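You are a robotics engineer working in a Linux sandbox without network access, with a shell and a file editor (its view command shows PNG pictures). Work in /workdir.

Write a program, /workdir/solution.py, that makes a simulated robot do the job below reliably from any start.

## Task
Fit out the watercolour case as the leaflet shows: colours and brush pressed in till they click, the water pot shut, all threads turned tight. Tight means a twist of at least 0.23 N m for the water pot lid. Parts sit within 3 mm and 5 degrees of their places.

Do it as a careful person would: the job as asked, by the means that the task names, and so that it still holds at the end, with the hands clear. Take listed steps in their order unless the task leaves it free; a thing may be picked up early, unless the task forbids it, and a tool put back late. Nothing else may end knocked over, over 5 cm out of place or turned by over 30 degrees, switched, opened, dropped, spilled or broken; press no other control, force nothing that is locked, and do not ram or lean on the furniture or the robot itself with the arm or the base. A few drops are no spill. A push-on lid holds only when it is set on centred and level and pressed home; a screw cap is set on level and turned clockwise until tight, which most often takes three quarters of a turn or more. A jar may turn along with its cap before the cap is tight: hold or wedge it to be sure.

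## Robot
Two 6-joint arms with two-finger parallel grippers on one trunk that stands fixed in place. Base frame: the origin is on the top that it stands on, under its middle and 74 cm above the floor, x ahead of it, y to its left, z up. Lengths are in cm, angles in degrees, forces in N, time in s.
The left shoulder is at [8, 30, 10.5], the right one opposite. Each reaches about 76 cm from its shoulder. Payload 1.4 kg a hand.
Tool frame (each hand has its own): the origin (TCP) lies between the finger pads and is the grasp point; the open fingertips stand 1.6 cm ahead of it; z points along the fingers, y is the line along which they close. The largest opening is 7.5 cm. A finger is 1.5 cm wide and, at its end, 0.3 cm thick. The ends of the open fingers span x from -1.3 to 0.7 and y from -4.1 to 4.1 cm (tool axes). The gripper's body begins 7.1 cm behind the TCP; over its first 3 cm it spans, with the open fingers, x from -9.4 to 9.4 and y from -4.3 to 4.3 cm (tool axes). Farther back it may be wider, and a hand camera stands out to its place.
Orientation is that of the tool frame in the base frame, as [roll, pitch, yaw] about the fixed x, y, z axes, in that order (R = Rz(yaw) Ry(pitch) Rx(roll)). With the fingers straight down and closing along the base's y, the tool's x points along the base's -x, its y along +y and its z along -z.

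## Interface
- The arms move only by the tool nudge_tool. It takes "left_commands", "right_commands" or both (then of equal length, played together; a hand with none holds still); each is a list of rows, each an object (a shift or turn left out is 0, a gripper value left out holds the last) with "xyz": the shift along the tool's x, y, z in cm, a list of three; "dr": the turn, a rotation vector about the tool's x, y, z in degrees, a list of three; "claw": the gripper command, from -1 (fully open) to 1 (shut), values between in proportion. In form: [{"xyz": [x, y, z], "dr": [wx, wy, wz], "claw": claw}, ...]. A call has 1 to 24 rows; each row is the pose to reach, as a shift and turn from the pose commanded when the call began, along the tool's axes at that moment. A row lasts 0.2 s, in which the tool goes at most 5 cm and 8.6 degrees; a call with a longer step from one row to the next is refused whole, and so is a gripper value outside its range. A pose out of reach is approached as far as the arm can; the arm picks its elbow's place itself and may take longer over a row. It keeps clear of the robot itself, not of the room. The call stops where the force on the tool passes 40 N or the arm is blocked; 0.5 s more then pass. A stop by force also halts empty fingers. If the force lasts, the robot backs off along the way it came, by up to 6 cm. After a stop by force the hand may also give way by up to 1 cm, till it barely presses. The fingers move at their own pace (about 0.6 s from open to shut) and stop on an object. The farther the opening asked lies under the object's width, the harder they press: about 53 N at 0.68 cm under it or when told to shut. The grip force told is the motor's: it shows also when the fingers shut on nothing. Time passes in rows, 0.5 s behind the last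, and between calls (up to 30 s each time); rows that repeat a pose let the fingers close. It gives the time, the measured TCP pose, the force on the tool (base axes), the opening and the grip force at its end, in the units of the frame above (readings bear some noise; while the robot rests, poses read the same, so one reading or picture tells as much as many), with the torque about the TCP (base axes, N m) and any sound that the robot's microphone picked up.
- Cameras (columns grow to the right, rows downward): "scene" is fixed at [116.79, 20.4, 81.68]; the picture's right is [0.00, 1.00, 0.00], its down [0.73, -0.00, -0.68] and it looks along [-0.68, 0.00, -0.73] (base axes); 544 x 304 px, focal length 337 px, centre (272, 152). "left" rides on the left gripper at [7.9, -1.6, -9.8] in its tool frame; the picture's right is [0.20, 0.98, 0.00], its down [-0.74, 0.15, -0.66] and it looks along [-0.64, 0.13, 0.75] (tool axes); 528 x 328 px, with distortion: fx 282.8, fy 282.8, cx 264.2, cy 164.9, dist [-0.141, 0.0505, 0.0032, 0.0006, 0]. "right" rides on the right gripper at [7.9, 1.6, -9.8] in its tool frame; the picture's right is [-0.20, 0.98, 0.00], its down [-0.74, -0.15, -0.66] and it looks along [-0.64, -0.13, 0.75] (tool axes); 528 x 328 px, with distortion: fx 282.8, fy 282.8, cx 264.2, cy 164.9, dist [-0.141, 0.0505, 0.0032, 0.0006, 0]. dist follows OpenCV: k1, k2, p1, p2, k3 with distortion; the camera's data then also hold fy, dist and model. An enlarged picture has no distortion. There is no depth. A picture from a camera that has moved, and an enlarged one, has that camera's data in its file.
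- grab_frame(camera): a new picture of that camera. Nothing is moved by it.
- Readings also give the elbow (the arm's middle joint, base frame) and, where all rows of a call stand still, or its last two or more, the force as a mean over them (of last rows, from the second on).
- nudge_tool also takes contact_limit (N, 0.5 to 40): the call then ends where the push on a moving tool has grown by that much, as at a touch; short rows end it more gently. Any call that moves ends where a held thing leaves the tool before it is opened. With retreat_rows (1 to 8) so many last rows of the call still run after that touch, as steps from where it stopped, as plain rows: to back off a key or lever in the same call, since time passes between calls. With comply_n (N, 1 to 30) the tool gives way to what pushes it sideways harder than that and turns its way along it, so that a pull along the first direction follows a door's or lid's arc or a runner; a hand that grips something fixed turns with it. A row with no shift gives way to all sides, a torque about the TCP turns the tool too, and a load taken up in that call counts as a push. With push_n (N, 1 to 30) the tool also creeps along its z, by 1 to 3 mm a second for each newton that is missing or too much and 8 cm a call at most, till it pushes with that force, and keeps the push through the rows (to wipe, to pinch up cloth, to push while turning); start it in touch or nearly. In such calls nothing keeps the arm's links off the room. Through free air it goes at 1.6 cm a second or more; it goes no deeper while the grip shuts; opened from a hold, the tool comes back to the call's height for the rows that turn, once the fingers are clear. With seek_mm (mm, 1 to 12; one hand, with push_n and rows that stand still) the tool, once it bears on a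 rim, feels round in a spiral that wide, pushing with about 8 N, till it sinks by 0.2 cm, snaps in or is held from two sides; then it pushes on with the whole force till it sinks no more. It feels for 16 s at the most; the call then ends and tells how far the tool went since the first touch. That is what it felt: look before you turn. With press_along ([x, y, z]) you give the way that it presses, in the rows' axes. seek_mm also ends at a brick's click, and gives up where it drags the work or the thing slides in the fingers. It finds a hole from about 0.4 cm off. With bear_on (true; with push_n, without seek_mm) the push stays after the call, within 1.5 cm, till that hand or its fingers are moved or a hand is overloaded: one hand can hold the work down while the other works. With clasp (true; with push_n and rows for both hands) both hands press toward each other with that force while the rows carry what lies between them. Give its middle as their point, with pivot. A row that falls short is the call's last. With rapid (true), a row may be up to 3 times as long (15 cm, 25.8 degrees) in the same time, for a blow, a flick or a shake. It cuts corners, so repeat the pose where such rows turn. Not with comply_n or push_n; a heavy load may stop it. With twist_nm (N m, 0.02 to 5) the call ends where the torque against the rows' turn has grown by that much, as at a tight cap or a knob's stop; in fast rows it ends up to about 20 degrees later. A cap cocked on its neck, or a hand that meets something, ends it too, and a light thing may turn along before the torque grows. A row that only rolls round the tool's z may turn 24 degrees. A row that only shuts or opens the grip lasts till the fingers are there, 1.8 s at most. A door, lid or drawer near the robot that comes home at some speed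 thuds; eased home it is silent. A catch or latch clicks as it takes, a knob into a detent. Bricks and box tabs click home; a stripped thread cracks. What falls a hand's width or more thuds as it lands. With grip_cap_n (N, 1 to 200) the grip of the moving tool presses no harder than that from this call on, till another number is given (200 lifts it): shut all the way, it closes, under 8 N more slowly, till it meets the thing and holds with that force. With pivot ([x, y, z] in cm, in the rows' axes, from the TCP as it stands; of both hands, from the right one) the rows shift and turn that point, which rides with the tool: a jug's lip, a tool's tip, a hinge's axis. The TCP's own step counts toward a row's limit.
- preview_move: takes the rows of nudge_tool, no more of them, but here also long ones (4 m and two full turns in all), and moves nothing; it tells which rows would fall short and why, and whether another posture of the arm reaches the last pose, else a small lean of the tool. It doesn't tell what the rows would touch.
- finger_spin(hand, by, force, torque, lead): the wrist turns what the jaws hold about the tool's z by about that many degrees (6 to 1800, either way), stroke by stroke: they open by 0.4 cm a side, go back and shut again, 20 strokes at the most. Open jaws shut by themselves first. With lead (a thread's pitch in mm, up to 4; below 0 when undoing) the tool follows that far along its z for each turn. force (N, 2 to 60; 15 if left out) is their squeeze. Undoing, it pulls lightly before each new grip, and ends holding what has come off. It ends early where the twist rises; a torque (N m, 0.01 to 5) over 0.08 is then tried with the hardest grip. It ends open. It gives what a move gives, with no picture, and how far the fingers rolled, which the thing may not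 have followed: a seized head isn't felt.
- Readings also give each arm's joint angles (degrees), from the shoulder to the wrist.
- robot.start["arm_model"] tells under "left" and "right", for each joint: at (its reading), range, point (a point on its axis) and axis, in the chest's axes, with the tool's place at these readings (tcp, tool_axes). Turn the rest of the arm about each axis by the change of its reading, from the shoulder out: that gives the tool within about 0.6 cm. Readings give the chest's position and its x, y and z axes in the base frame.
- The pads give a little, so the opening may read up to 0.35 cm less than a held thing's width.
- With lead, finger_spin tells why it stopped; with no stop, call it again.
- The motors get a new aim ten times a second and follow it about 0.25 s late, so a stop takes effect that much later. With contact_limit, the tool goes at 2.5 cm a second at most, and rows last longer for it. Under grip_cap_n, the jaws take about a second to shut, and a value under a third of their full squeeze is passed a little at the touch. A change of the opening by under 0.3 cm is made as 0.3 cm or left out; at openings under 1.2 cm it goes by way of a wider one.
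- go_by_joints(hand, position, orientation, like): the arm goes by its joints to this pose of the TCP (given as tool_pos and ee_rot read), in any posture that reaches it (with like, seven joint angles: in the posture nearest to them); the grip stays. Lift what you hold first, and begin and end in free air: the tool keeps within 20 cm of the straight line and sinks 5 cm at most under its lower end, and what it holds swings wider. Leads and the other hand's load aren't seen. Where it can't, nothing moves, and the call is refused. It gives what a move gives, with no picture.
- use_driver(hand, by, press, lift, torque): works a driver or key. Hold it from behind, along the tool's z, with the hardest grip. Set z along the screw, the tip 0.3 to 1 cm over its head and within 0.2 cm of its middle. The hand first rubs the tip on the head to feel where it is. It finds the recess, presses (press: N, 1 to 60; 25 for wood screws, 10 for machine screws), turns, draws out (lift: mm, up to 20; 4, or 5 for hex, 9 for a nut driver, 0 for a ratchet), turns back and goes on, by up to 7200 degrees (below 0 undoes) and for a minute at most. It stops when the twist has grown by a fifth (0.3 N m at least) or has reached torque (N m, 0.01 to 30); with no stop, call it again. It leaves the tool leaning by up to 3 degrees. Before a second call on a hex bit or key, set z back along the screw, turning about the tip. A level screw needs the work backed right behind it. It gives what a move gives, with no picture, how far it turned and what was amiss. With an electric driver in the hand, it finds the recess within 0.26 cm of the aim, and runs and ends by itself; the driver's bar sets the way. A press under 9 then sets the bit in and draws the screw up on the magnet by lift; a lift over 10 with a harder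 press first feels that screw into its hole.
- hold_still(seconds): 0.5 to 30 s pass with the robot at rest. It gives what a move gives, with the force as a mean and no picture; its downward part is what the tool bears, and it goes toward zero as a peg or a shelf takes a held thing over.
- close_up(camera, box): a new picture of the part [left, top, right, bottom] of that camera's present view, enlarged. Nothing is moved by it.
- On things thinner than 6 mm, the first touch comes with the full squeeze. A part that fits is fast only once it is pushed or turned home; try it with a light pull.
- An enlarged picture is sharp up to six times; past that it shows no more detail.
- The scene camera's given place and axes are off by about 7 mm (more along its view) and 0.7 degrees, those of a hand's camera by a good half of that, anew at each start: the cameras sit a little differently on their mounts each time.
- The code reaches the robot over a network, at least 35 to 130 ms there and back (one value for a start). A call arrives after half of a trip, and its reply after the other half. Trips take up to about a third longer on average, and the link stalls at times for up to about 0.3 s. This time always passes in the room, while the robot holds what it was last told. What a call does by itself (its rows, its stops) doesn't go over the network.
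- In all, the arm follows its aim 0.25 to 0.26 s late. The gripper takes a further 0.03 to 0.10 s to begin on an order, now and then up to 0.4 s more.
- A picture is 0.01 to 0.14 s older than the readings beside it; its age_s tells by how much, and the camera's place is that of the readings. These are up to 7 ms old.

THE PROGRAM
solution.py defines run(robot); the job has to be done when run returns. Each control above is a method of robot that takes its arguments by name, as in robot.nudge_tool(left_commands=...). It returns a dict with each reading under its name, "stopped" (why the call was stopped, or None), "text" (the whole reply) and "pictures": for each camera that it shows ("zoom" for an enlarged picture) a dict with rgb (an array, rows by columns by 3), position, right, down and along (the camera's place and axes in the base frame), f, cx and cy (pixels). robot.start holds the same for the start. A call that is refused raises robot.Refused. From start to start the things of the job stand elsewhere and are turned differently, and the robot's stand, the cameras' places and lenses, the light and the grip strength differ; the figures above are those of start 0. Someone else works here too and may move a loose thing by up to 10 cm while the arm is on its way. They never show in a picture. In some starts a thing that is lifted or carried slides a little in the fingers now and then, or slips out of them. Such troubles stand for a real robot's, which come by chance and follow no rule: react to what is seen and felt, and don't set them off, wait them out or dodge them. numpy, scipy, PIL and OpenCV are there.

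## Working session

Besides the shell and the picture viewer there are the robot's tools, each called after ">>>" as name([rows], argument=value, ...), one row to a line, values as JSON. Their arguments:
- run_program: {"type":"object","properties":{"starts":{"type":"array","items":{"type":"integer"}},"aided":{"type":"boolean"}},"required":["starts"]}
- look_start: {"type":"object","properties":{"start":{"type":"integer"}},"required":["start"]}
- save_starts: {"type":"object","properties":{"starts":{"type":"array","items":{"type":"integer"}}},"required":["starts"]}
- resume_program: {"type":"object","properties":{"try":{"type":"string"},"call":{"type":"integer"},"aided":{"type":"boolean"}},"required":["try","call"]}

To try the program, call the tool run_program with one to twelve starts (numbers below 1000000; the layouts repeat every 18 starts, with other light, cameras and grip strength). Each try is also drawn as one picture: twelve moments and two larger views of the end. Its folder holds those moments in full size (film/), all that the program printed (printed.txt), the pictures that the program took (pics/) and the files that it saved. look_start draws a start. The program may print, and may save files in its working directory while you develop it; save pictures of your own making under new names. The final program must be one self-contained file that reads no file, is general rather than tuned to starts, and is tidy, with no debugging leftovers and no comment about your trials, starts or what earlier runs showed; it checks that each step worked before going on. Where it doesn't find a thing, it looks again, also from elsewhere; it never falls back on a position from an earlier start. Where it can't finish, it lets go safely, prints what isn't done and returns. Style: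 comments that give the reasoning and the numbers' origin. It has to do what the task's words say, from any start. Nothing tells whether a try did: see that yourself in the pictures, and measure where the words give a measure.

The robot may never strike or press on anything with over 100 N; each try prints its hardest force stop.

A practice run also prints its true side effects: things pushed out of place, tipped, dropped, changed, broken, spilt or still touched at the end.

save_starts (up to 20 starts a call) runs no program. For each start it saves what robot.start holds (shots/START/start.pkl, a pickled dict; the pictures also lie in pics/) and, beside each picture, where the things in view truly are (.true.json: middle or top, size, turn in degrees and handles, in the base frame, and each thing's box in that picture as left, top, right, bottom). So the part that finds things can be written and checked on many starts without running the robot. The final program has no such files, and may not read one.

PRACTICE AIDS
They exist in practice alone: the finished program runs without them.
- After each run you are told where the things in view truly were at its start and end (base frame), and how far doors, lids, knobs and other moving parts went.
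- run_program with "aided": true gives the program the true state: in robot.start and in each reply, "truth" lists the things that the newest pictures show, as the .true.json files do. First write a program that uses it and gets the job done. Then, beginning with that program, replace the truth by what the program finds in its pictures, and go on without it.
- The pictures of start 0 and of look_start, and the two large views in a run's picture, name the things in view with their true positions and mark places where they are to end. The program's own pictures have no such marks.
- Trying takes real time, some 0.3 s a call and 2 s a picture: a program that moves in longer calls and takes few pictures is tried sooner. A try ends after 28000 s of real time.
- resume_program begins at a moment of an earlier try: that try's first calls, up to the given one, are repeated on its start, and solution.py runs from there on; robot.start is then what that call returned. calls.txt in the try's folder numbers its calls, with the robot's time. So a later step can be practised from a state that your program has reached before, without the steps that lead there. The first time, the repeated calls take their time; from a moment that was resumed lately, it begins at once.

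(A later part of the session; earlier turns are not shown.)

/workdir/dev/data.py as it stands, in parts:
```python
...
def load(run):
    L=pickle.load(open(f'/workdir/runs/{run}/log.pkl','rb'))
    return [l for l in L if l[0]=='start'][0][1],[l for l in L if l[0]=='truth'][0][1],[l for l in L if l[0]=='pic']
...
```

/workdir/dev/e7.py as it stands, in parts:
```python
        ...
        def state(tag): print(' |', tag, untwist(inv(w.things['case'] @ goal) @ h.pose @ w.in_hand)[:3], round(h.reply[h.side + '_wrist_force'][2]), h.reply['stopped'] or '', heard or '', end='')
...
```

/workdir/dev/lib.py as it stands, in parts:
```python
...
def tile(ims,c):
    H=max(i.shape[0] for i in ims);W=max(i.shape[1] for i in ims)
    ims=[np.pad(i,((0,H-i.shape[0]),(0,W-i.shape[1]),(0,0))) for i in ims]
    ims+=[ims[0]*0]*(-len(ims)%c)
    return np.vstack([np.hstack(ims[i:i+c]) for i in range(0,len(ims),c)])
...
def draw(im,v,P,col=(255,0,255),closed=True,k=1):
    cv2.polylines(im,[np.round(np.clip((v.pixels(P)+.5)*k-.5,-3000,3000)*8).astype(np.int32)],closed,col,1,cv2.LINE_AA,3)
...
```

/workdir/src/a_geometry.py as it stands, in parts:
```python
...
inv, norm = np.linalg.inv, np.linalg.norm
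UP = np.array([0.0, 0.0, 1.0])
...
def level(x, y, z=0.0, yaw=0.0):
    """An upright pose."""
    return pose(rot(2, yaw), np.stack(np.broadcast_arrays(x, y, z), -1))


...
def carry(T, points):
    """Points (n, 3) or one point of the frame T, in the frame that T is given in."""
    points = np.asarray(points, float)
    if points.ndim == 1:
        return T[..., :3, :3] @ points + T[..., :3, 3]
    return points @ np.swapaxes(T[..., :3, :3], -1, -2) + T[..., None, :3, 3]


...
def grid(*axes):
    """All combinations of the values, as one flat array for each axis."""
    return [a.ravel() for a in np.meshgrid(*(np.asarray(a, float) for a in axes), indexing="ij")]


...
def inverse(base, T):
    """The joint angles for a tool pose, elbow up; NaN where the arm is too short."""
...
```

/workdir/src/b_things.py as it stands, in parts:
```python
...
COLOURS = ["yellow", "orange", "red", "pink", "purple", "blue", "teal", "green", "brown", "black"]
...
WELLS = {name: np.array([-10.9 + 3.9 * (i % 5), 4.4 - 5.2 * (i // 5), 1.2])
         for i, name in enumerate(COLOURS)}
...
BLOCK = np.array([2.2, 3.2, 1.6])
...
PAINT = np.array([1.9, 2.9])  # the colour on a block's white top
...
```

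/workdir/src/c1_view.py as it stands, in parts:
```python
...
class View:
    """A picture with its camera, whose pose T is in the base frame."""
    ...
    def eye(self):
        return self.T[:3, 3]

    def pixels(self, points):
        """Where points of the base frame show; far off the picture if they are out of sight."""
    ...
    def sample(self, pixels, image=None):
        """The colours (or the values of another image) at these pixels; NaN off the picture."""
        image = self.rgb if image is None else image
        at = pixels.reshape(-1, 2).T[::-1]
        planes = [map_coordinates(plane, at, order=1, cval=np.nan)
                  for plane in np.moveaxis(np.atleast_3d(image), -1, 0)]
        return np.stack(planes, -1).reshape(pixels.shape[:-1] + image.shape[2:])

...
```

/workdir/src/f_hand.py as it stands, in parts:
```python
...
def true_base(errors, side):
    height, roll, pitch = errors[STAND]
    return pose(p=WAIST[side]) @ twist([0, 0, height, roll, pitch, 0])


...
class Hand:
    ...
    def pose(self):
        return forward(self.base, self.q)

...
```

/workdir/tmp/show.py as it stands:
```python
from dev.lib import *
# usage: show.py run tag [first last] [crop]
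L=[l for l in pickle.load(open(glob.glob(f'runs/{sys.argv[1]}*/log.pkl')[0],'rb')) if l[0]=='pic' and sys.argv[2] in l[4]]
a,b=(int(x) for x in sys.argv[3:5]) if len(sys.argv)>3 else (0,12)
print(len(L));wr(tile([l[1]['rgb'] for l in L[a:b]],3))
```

>>> run_program(starts=[4])

```text
start 4: the program ran to its end; ended at 247 s after 236 calls; force stops 0; side effects: none; picture: runs/020_start4/film.png
truly, at the start (base frame, cm): watercolour case middle [41.1, -40.9, 1.5], turned -48.0 degrees; water pot middle [62.4, -45.9, 2.2], turned -58.0 degrees; watercolour block middle [25.2, -27.8, 0.8], turned -57.0 degrees; watercolour block middle [19.5, -13.4, 0.8], turned -46.0 degrees; watercolour block middle [22.0, -17.1, 0.8], turned -20.0 degrees; watercolour block middle [46.0, -62.8, 0.8], turned -50.0 degrees; watercolour block middle [35.2, -18.6, 0.8], turned -35.0 degrees; watercolour block middle [63.8, -66.5, 0.8], turned -70.0 degrees; watercolour block middle [14.9, -35.7, 0.8], turned -18.0 degrees; watercolour block middle [31.0, -25.0, 0.8], turned -40.0 degrees; watercolour block middle [42.2, -60.3, 0.8], turned -46.0 degrees; watercolour block middle [15.8, -24.7, 0.8], turned -99.0 degrees; water pot lid middle [65.6, -55.9, 0.7], turned 170.0 degrees; travel brush middle [44.6, -27.9, 1.8], turned -40.0 degrees; etching press drive gear middle [44.0, 29.8, 7.0], turned to 0.0 degrees (shut 0.0, open 360.0); etching press roller middle [59.1, 45.0, 16.3], turned to 0.0 degrees (shut 0.0, open 360.0)
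truly, at the end (base frame, cm): watercolour case middle [41.8, -42.7, 1.5], turned -47.0 degrees; water pot middle [62.4, -45.9, 2.2], turned -58.0 degrees; watercolour block middle [37.6, -31.7, 1.9], turned -47.0 degrees; watercolour block middle [40.2, -34.6, 1.9], turned -47.0 degrees; watercolour block middle [42.8, -37.4, 2.0], turned -47.0 degrees; watercolour block middle [45.5, -40.3, 1.9], turned -47.0 degrees; watercolour block middle [48.2, -43.2, 1.9], turned -47.0 degrees; watercolour block middle [63.8, -66.5, 0.8], turned -70.0 degrees; watercolour block middle [36.5, -40.1, 2.8], turned 127.0 degrees; watercolour block middle [39.1, -41.0, 1.9], turned -47.0 degrees; watercolour block middle [41.7, -43.8, 1.9], turned -48.0 degrees; watercolour block middle [44.4, -46.7, 1.9], turned -47.0 degrees; water pot lid middle [65.6, -55.9, 0.7], turned 170.0 degrees; travel brush middle [44.6, -27.9, 1.8], turned -40.0 degrees; etching press drive gear middle [44.0, 29.8, 7.0], turned to 0.0 degrees (shut 0.0, open 360.0); brush rest middle [44.1, -27.5, 0.9], turned -40.0 degrees
truly, parts that move: etching press drive gear turns from 0 (shut) to 360 (open) degrees: 0 at the start, 0 to 0 on the way, 0 at the end; etching press roller turns from 0 (shut) to 360 (open) degrees: 0 at the start, 0 to 0 on the way, 0 at the end
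8] 22   | 20 [ 0.06  0.24 -0.38] 25   | 25 [ 0.21  0.35 -0.78] 29   | 30 [ 0.23  0.39 -0.92] 34  
  left 0.92 [ 0.02  0.01  0.02  0.05 -0.96  0.34] []
== orange 3.2 tilt 0.0 grip 3.12 [ 0.01 -0.    0.09]
  case 0.62 [-0.06 -0.05  0.    0.06] [-0.23  0.13  3.53 -0.24]  case 0.46 [-0.02  0.13  0.01 -0.12] [-0.01  0.12  0.73  0.3 ]
 | down [-0.03  0.01  0.02] 2   | dither [-0.03  0.12 -0.19] 8   | 12 [-0.02  0.14 -0.31] 17   | 16 [-0.05  0.11 -0.42] 21   | 20 [ 0.07  0.24 -0.56] 25  ['heard: snap']
  left 0.92 [ 0.01 -0.01 -0.06 -0.01 -0.68 -0.2 ] ['heard: snap']
== yellow 3.2 tilt 0.0 grip 3.12 [ 0.04 -0.    0.07]
  case 0.50 [ 0.01 -0.03  0.05 -0.07] [ 0.01 -0.15  3.75 -0.07]  case 0.35 [ 0.03  0.05 -0.04 -0.05] [0.   0.05 0.72 0.3 ]
 | down [-0.04 -0.03  0.16] 3   | dither [-0.01  0.05 -0.12] 9   | 12 [-0.05  0.1  -0.31] 18  ['heard: snap']
  left 1.00 [ 0.    0.02 -0.15  0.17 -0.98  0.26] ['heard: snap']
== black 2.2 tilt 5.0 grip 2.08 [-0.   -0.09  0.1 ]
  case 0.67 [0.17 0.01 0.01 0.15] [ 0.14  0.45  3.86 -1.07]  case 0.57 [-0.02 -0.04 -0.02 -0.04] [ 0.   -0.08  0.8   0.09]
 | down [-0.02 -0.09  0.11] 2   | dither [ 0.03 -0.07 -0.1 ] 7   | 12 [ 0.08 -0.06 -0.25] 15   | 16 [ 0.12 -0.06 -0.38] 20  ['heard: snap']
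  left 1.00 [-0.01 -0.04 -0.1   0.73 -0.12  0.49] ['heard: snap']
== brown 3.2 tilt 10.0 grip 3.12 [-0.03  0.    0.09]
  case 0.69 [-0.03  0.11  0.   -0.11] [ 0.09 -0.1   3.44  0.65]  case 0.60 [-0.03 -0.02  0.01 -0.04] [-0.17 -0.07  0.87  0.15]
 | down [-0.12 -0.01  0.02] 6   | dither [-0.13  0.03 -0.02] 8   | 12 [-0.11  0.13 -0.13] 17   | 16 [-0.1   0.14 -0.27] 22  ['heard: snap']
  left 1.00 [-0.02 -0.01 -0.11 -0.19 -0.45 -0.41] ['heard: snap']
== green 3.2 tilt 0.0 grip 3.12 [ 0.02 -0.    0.2 ]
  case 0.74 [ 0.04  0.1   0.06 -0.08] [-0.23  0.23  3.54 -0.34]  case 0.62 [-0.16  0.01 -0.03  0.13] [-0.17 -0.01  0.82 -0.07]
 | down [-0.08  0.    0.06] 2   | dither [-0.01  0.06 -0.11] 6   | 12 [-0.02  0.08 -0.29] 18  ['heard: snap']
  left 0.92 [ 0.01  0.01 -0.09  0.33 -0.67  0.02] ['heard: snap']
== teal 2.2 tilt 5.0 grip 2.12 [-0.   -0.53  0.32]
  case 0.65 [ 0.09 -0.08  0.05  0.08] [ 2.07 -1.16  4.17 -1.03]  case 0.65 [-0.05  0.14 -0.04  0.23] [ 1.55 -1.24  1.03 -2.75]
 | down [ 1.57 -1.22  0.95] 5   | dither [ 3.29 -1.93  0.93] 7   | 12 [ 3.42 -2.    0.85] 17   | 16 [ 3.4  -1.95  0.85] 21   | 20 [ 3.39 -1.94  0.86] 24   | 25 [ 3.34 -1.98  0.59] 27   | 30 [ 3.39 -1.99  0.59] 33  
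  left 0.00 [ 0.03  0.55  0.05  0.02 -0.05 -0.09] []
blue no plan
```

```bash
cd /workdir; head -13 runs/020_start4/printed.txt | cut -c1-330; ./py tmp/show.py 020 teal 0 6
```

```text
== purple 3.2 tilt 10.0 grip 3.12 [-0.02  0.    0.16]
  case 0.91 [-0.05  0.17 -0.07  0.08] [-0.23  0.45  3.81 -0.28]  case 0.74 [ 0.03 -0.13 -0.01  0.13] [ 0.07 -0.14  0.84 -0.23]
 | down [-0.02 -0.1   0.17] 3   | dither [ 0.04  0.03 -0.1 ] 5   | 12 [ 0.01  0.09 -0.23] 15   | 16 [-0.01  0.1  -0.38] 19   | 20 [ 0.05  0.13 -0.49] 24   | 25 [ 0.18  0.21 -0.9 ] 28   | 30 [ 0.26  0.27 -1.14] 34  
  left 0.75 [ 0.02  0.03 -0.04  0.28 -0.49 -0.01] ['heard: snap']
== pink 3.2 tilt 20.0 grip 3.08 [ 0.18 -0.   -0.01]
  case 0.53 [-0.01 -0.03 -0.06  0.03] [ 0.21 -0.19  3.48  0.58]  case 0.60 [-0.09 -0.03 -0.04 -0.02] [-0.06  0.02  0.9   0.03]
 | down [-0.1  -0.12  0.4 ] 7   | dither [ 0.05 -0.01  0.12] 6   | 12 [ 0.2   0.04 -0.04] 14   | 16 [ 0.27  0.09 -0.17] 20  ['heard: snap']
  left 0.71 [ 0.01 -0.   -0.04  0.35  0.25  0.42] ['heard: snap']
== red 3.2 tilt 5.0 grip 3.12 [-0.03  0.    0.22]
  case 0.66 [-0.02 -0.02 -0.03  0.09] [-0.14  0.13  3.45 -0.32]  case 0.52 [ 0.06  0.05 -0.03  0.04] [ 0.02 -0.03  0.8   0.05]
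 | down [-0.08  0.01  0.17] 2   | dither [-0.03  0.12 -0.11] 6   | 12 [-0.02  0.14 -0.23] 16   | 16 [-0.03  0.18 -0.28] 22   | 20 [ 0.06  0.24 -0.38] 25   | 25 [ 0.21  0.35 -0.78] 29   | 30 [ 0.23  0.39 -0.92] 34  
  left 0.92 [ 0.02  0.01  0.02  0.05 -0.96  0.34] []
== orange 3.2 tilt 0.0 grip 3.12 [ 0.01 -0.    0.09]
5
```

View /workdir/tmp/a.png

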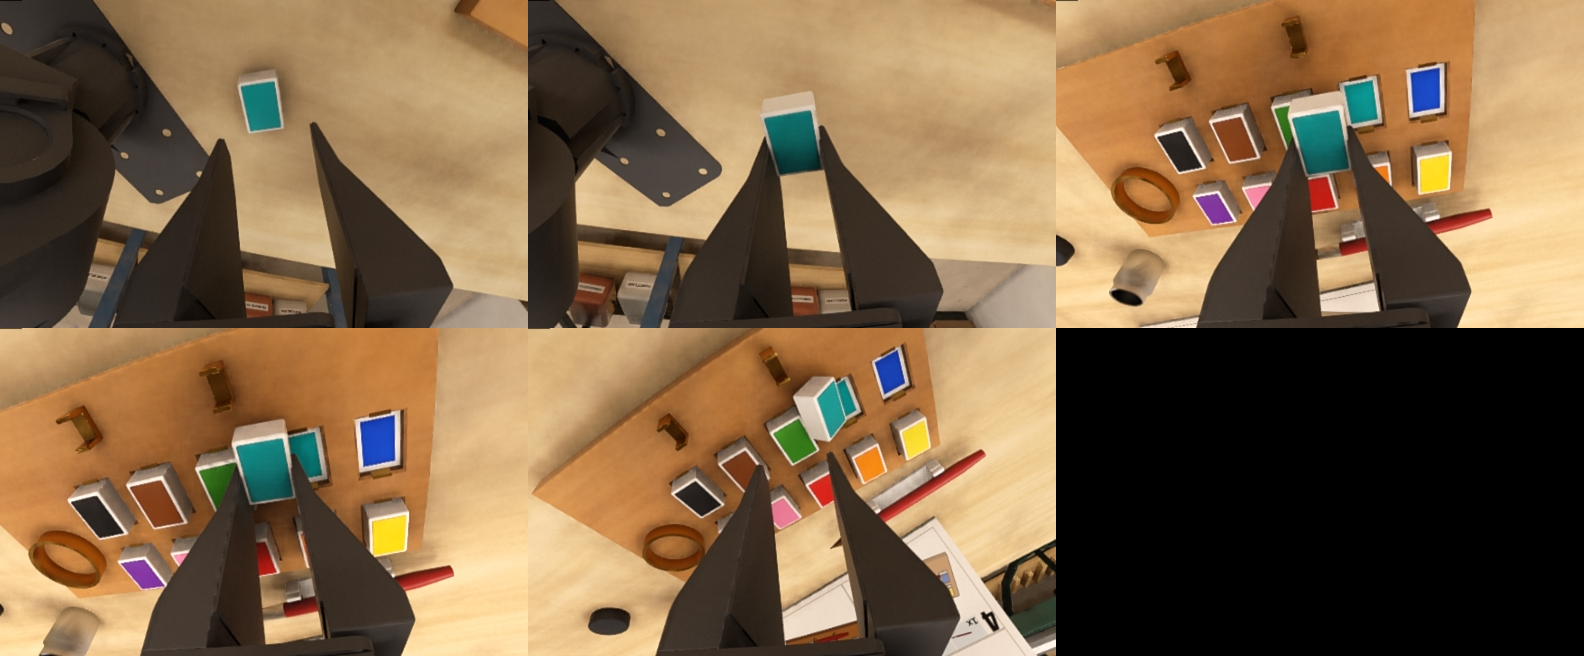

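```bash
cd /workdir; cat > tmp/t21.py <<'E'
from dev.lib import *
L=pickle.load(open('runs/020_start4/log.pkl','rb'));S=pickle.load(open('runs/020_start4/state.pkl','rb'))
B=true_base(S['errors'],'right');print(S['errors'],S['lag'])
for l in L:
    if 'teal' in l[4] or 'green' in l[4]:
        print(l[4],inverse(B,l[2]),l[2][:3,3])
        if 'teal held'==l[4]:
            print('   want',inverse(B,l[5]['case']@level(*WELLS['teal']+UP*2,np.array([0,180]))@inv(l[6])))
E
./py tmp/t21.py
```

```text
[ 0.    0.23  0.17 -0.51  0.06 -2.64  0.49  0.21  0.35  0.05 -0.14 -0.1  -0.03 -0.12 -0.08 -0.14 -0.2  -0.19  0.54 -0.08 -0.01 -0.   -0.07  0.17 -0.7 ] [[1.7  0.1  3.   2.4  0.72 1.95]
 [2.05 3.   0.5  1.85 2.41 1.87]]
green pick [  4.33   5.39 113.93  61.56   0.19  43.69] [ 30.98 -25.1    6.29]
green held [  4.07   5.83 114.2   60.77   0.13  43.56] [ 31.15 -25.2    5.97]
green held [-19.69  24.34  88.65  67.38   0.75  28.67] [ 38.47 -39.58   6.78]
green held [-19.29  25.8   92.99  61.93   0.54  28.66] [ 38.52 -39.27   4.04]
green left [-19.26  24.64  90.08  66.08   0.6   28.77] [ 38.4  -39.23   6.01]
teal pick [-56.3  -28.91 140.17  71.42  -2.99  49.5 ] [ 15.25 -36.2    6.68]
teal held [-57.9  -27.51 139.75  67.23  -3.15  53.52] [ 16.38 -38.09   6.4 ]
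   want [[ -3.72  20.17  99.48  64.68   2.72 -45.18]
 [-22.02   2.07 121.02  54.83  -3.1  116.49]]
teal held [ -7.02  20.99  93.41  69.89   4.22 -47.44] [ 36.76 -38.26   7.33]
   want [[ -3.72  20.17  99.48  64.68   2.72 -45.18]
 [-22.02   2.07 121.02  54.83  -3.1  116.49]]
teal held [ -6.78  21.62  99.81  62.58   3.76 -45.73] [ 36.4  -37.85   4.16]
   want [[ -3.93  20.31  99.17  65.01   2.72 -45.46]
 [-22.25   2.3  120.6   55.21  -3.07 116.18]]
teal left [-22.38  30.94  74.15  83.59 -10.79 -50.35] [ 37.69 -43.27   9.18]
```

```bash
cd /workdir; cat > src/c3_held.py <<'E'


def edges_of(name, eye):
    """The edges of a thing that an eye (in its frame) can see, each as six points."""
    t = np.linspace(-1, 1, 6)[:, None]
    if name in COLOURS:
        # Front is the upright face toward the eye, which stays bright between the fingers.
        k = np.abs(eye[:2]).argmax()
        front, side = np.eye(3)[k] * np.sign(eye[k]), np.eye(3)[1 - k]
        depth, width, top = BLOCK[k] / 2, BLOCK[1 - k] / 2, UP * BLOCK[2]
        across, rim = t * side * (width - 0.4), (BLOCK[0] - PAINT[0]) / 2
        return np.array([top + front * (depth - rim) + across, top - front * depth + across,
                         front * (depth - 0.04) + 0.03 * UP + across]
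                        + [top + s * side * (width - rim) + front * (depth - 0.8 + 0.5 * t) for s in (1, -1)]
                        + [top / 2 * (1 + 0.6 * t) + s * side * (width - 0.02) + front * (depth - 0.02) for s in (1, -1)])


def match_edges(view, T, name, moves):
    """Of the poses T @ moves, the one whose edges lie on the strongest steps of colour, and their
    strength. Steps count relative to the brightness around, so shade doesn't matter."""
    sharp = cv2.GaussianBlur(view.rgb, (0, 0), 0.6)
    light = cv2.GaussianBlur(view.rgb.mean(2), (0, 0), 4)[..., None] + 25
    slopes = np.concatenate(np.gradient(sharp, axis=(1, 0)), axis=2) / light
    at = view.pixels(carry(T @ moves, edges_of(name, carry(inv(T), view.eye)).reshape(-1, 3))).reshape(len(moves), -1, 6, 2)
    along = np.gradient(at, axis=2)
    along /= norm(along, axis=-1, keepdims=True) + 1e-9
    seen = np.nan_to_num(view.sample(at, slopes))
    steps = seen[..., :3] * along[..., 1:] - seen[..., 3:] * along[..., :1]
    strength = np.sqrt(norm(steps.mean(2), axis=-1))
    return strength
E
cat > tmp/t22.py <<'E'
from dev.lib import *
L=pickle.load(open('runs/020_start4/log.pkl','rb'));ims=[]
def moves(x,y,z,p,r=(0,),w=(0,)):
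    a=np.array(grid(x,y,z,r,p,w)).T
    return a,pose(Rotation.from_rotvec(a[:,3:],degrees=True).as_matrix(),a[:,:3])
for l in L:
    if 'held' not in l[4]: continue
    v=View(l[1]);name=l[4].split()[0];T=l[2]@l[6];C=l[2]@pose(p=[0,0,1.0]);x=np.zeros(6);t0=time.time()
    for sp,n in ((1,(21,3,13,5)),(.15,(7,5,7,5)),(.05,(5,5,5,5))):
        a,M=moves(*[np.linspace(-1,1,k)*s*sp for k,s in zip(n,(1,.1 if sp==1 else .6,.6 if sp==1 else 1,12 if sp==1 else 30))])
        s=match_edges(v,T,name,inv(T)@C@M@inv(C)@T);k=(s.mean(1)-.004*np.abs(a+x)@[1,3,1,0,.1,0]*3).argmax();T=C@M[k]@inv(C)@T;x+=a[k]
    print(name,x[[0,1,2,4]],s[k],'%.2f'%s[k].mean(),'%.1fs'%(time.time()-t0))
    c=v.pixels(carry(T,UP*.8)).astype(int);K=3;im=cv2.resize(v.rgb,None,fx=K,fy=K,interpolation=cv2.INTER_CUBIC).clip(0,255).astype(np.uint8)
    for e in edges_of(name,carry(inv(T),v.eye)): draw(im,v,carry(T,e),(0,255,0),False,K)
    ims.append(im[max(c[1]-45,0)*K:(c[1]+45)*K,(c[0]-45)*K:(c[0]+45)*K])
wr(tile(ims[:24],6))
E
./py tmp/t22.py
```

```text
purple [-0.05 -0.03 -0.    3.75] [0.77 0.76 0.27 0.69 0.76 0.43 0.32] 0.57 0.1s
purple [-0.   -0.01 -0.05  3.75] [0.79 0.66 0.47 0.73 0.7  0.54 0.53] 0.63 0.1s
purple [-0.   -0.01 -0.05  3.75] [0.8  0.59 0.75 0.74 0.7  0.66 0.65] 0.70 0.1s
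pink [ 0.   -0.01  0.07  1.5 ] [0.52 0.66 0.27 0.4  0.44 0.2  0.29] 0.40 0.1s
pink [ 0.03 -0.01  0.05  1.5 ] [0.53 0.51 0.5  0.45 0.45 0.41 0.55] 0.49 0.1s
pink [ 0.03 -0.01  0.05  0.75] [0.53 0.64 0.73 0.44 0.44 0.47 0.69] 0.56 0.1s
red [-0.03 -0.01 -0.05  3.75] [0.74 0.72 0.31 0.69 0.72 0.35 0.41] 0.56 0.1s
red [ 0.   -0.01 -0.05  4.5 ] [0.75 0.63 0.61 0.72 0.7  0.56 0.54] 0.64 0.1s
red [ 0.02  0.   -0.15  1.5 ] [0.75 0.52 0.74 0.74 0.61 0.62 0.78] 0.68 0.1s
orange [ 0.    0.   -0.18  3.75] [0.61 0.57 0.27 0.59 0.57 0.28 0.44] 0.48 0.1s
orange [ 0.03  0.   -0.25  1.5 ] [0.61 0.47 0.68 0.6  0.55 0.59 0.58] 0.58 0.1s
orange [ 0.03  0.   -0.23  2.25] [0.61 0.59 0.63 0.62 0.54 0.62 0.77] 0.63 0.1s
yellow [-0.03 -0.01 -0.    3.75] [0.52 0.34 0.32 0.48 0.51 0.34 0.43] 0.42 0.1s
yellow [ 0.02  0.   -0.18  0.  ] [0.52 0.37 0.57 0.47 0.43 0.58 0.58] 0.51 0.1s
yellow [-0.   -0.01 -0.1   1.5 ] [0.52 0.65 0.56 0.48 0.5  0.64 0.77] 0.59 0.1s
black [-0.02 -0.06  0.1   2.25] [0.92 0.89 0.18 0.99 0.96 0.4  0.35] 0.67 0.1s
black [-0.03 -0.07  0.12  2.25] [0.9  0.87 0.78 0.98 0.99 0.18 0.59] 0.75 0.1s
black [ 0.05 -0.03  0.05  3.  ] [0.92 0.83 0.89 0.94 1.01 0.35 0.62] 0.79 0.1s
brown [ 0.1  -0.01  0.05  3.  ] [0.78 0.75 0.32 0.79 0.77 0.31 0.33] 0.58 0.1s
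brown [ 0.13 -0.01  0.05  3.75] [0.81 0.79 0.67 0.83 0.74 0.56 0.52] 0.70 0.1s
brown [ 0.13 -0.01  0.07  4.5 ] [0.81 0.65 0.66 0.83 0.74 0.58 0.64] 0.70 0.1s
green [-0.08 -0.01  0.02  5.25] [0.75 0.68 0.24 0.75 0.79 0.42 0.45] 0.58 0.1s
green [-0.08 -0.01 -0.03  3.  ] [0.77 0.69 0.69 0.81 0.76 0.57 0.56] 0.69 0.1s
green [-0.05 -0.01 -0.08  1.5 ] [0.76 0.63 0.74 0.79 0.75 0.62 0.73] 0.72 0.1s
teal [ 0.02 -0.01  0.    0.75] [0.65 0.7  0.35 0.7  0.71 0.23 0.26] 0.52 0.1s
teal [-0.07 -0.06  0.2   2.25] [0.67 0.66 0.67 0.76 0.71 0.52 0.09] 0.58 0.1s
teal [ 0.02 -0.01 -0.05  0.  ] [0.68 0.82 0.62 0.75 0.7  0.65 0.47] 0.67 0.1s
```

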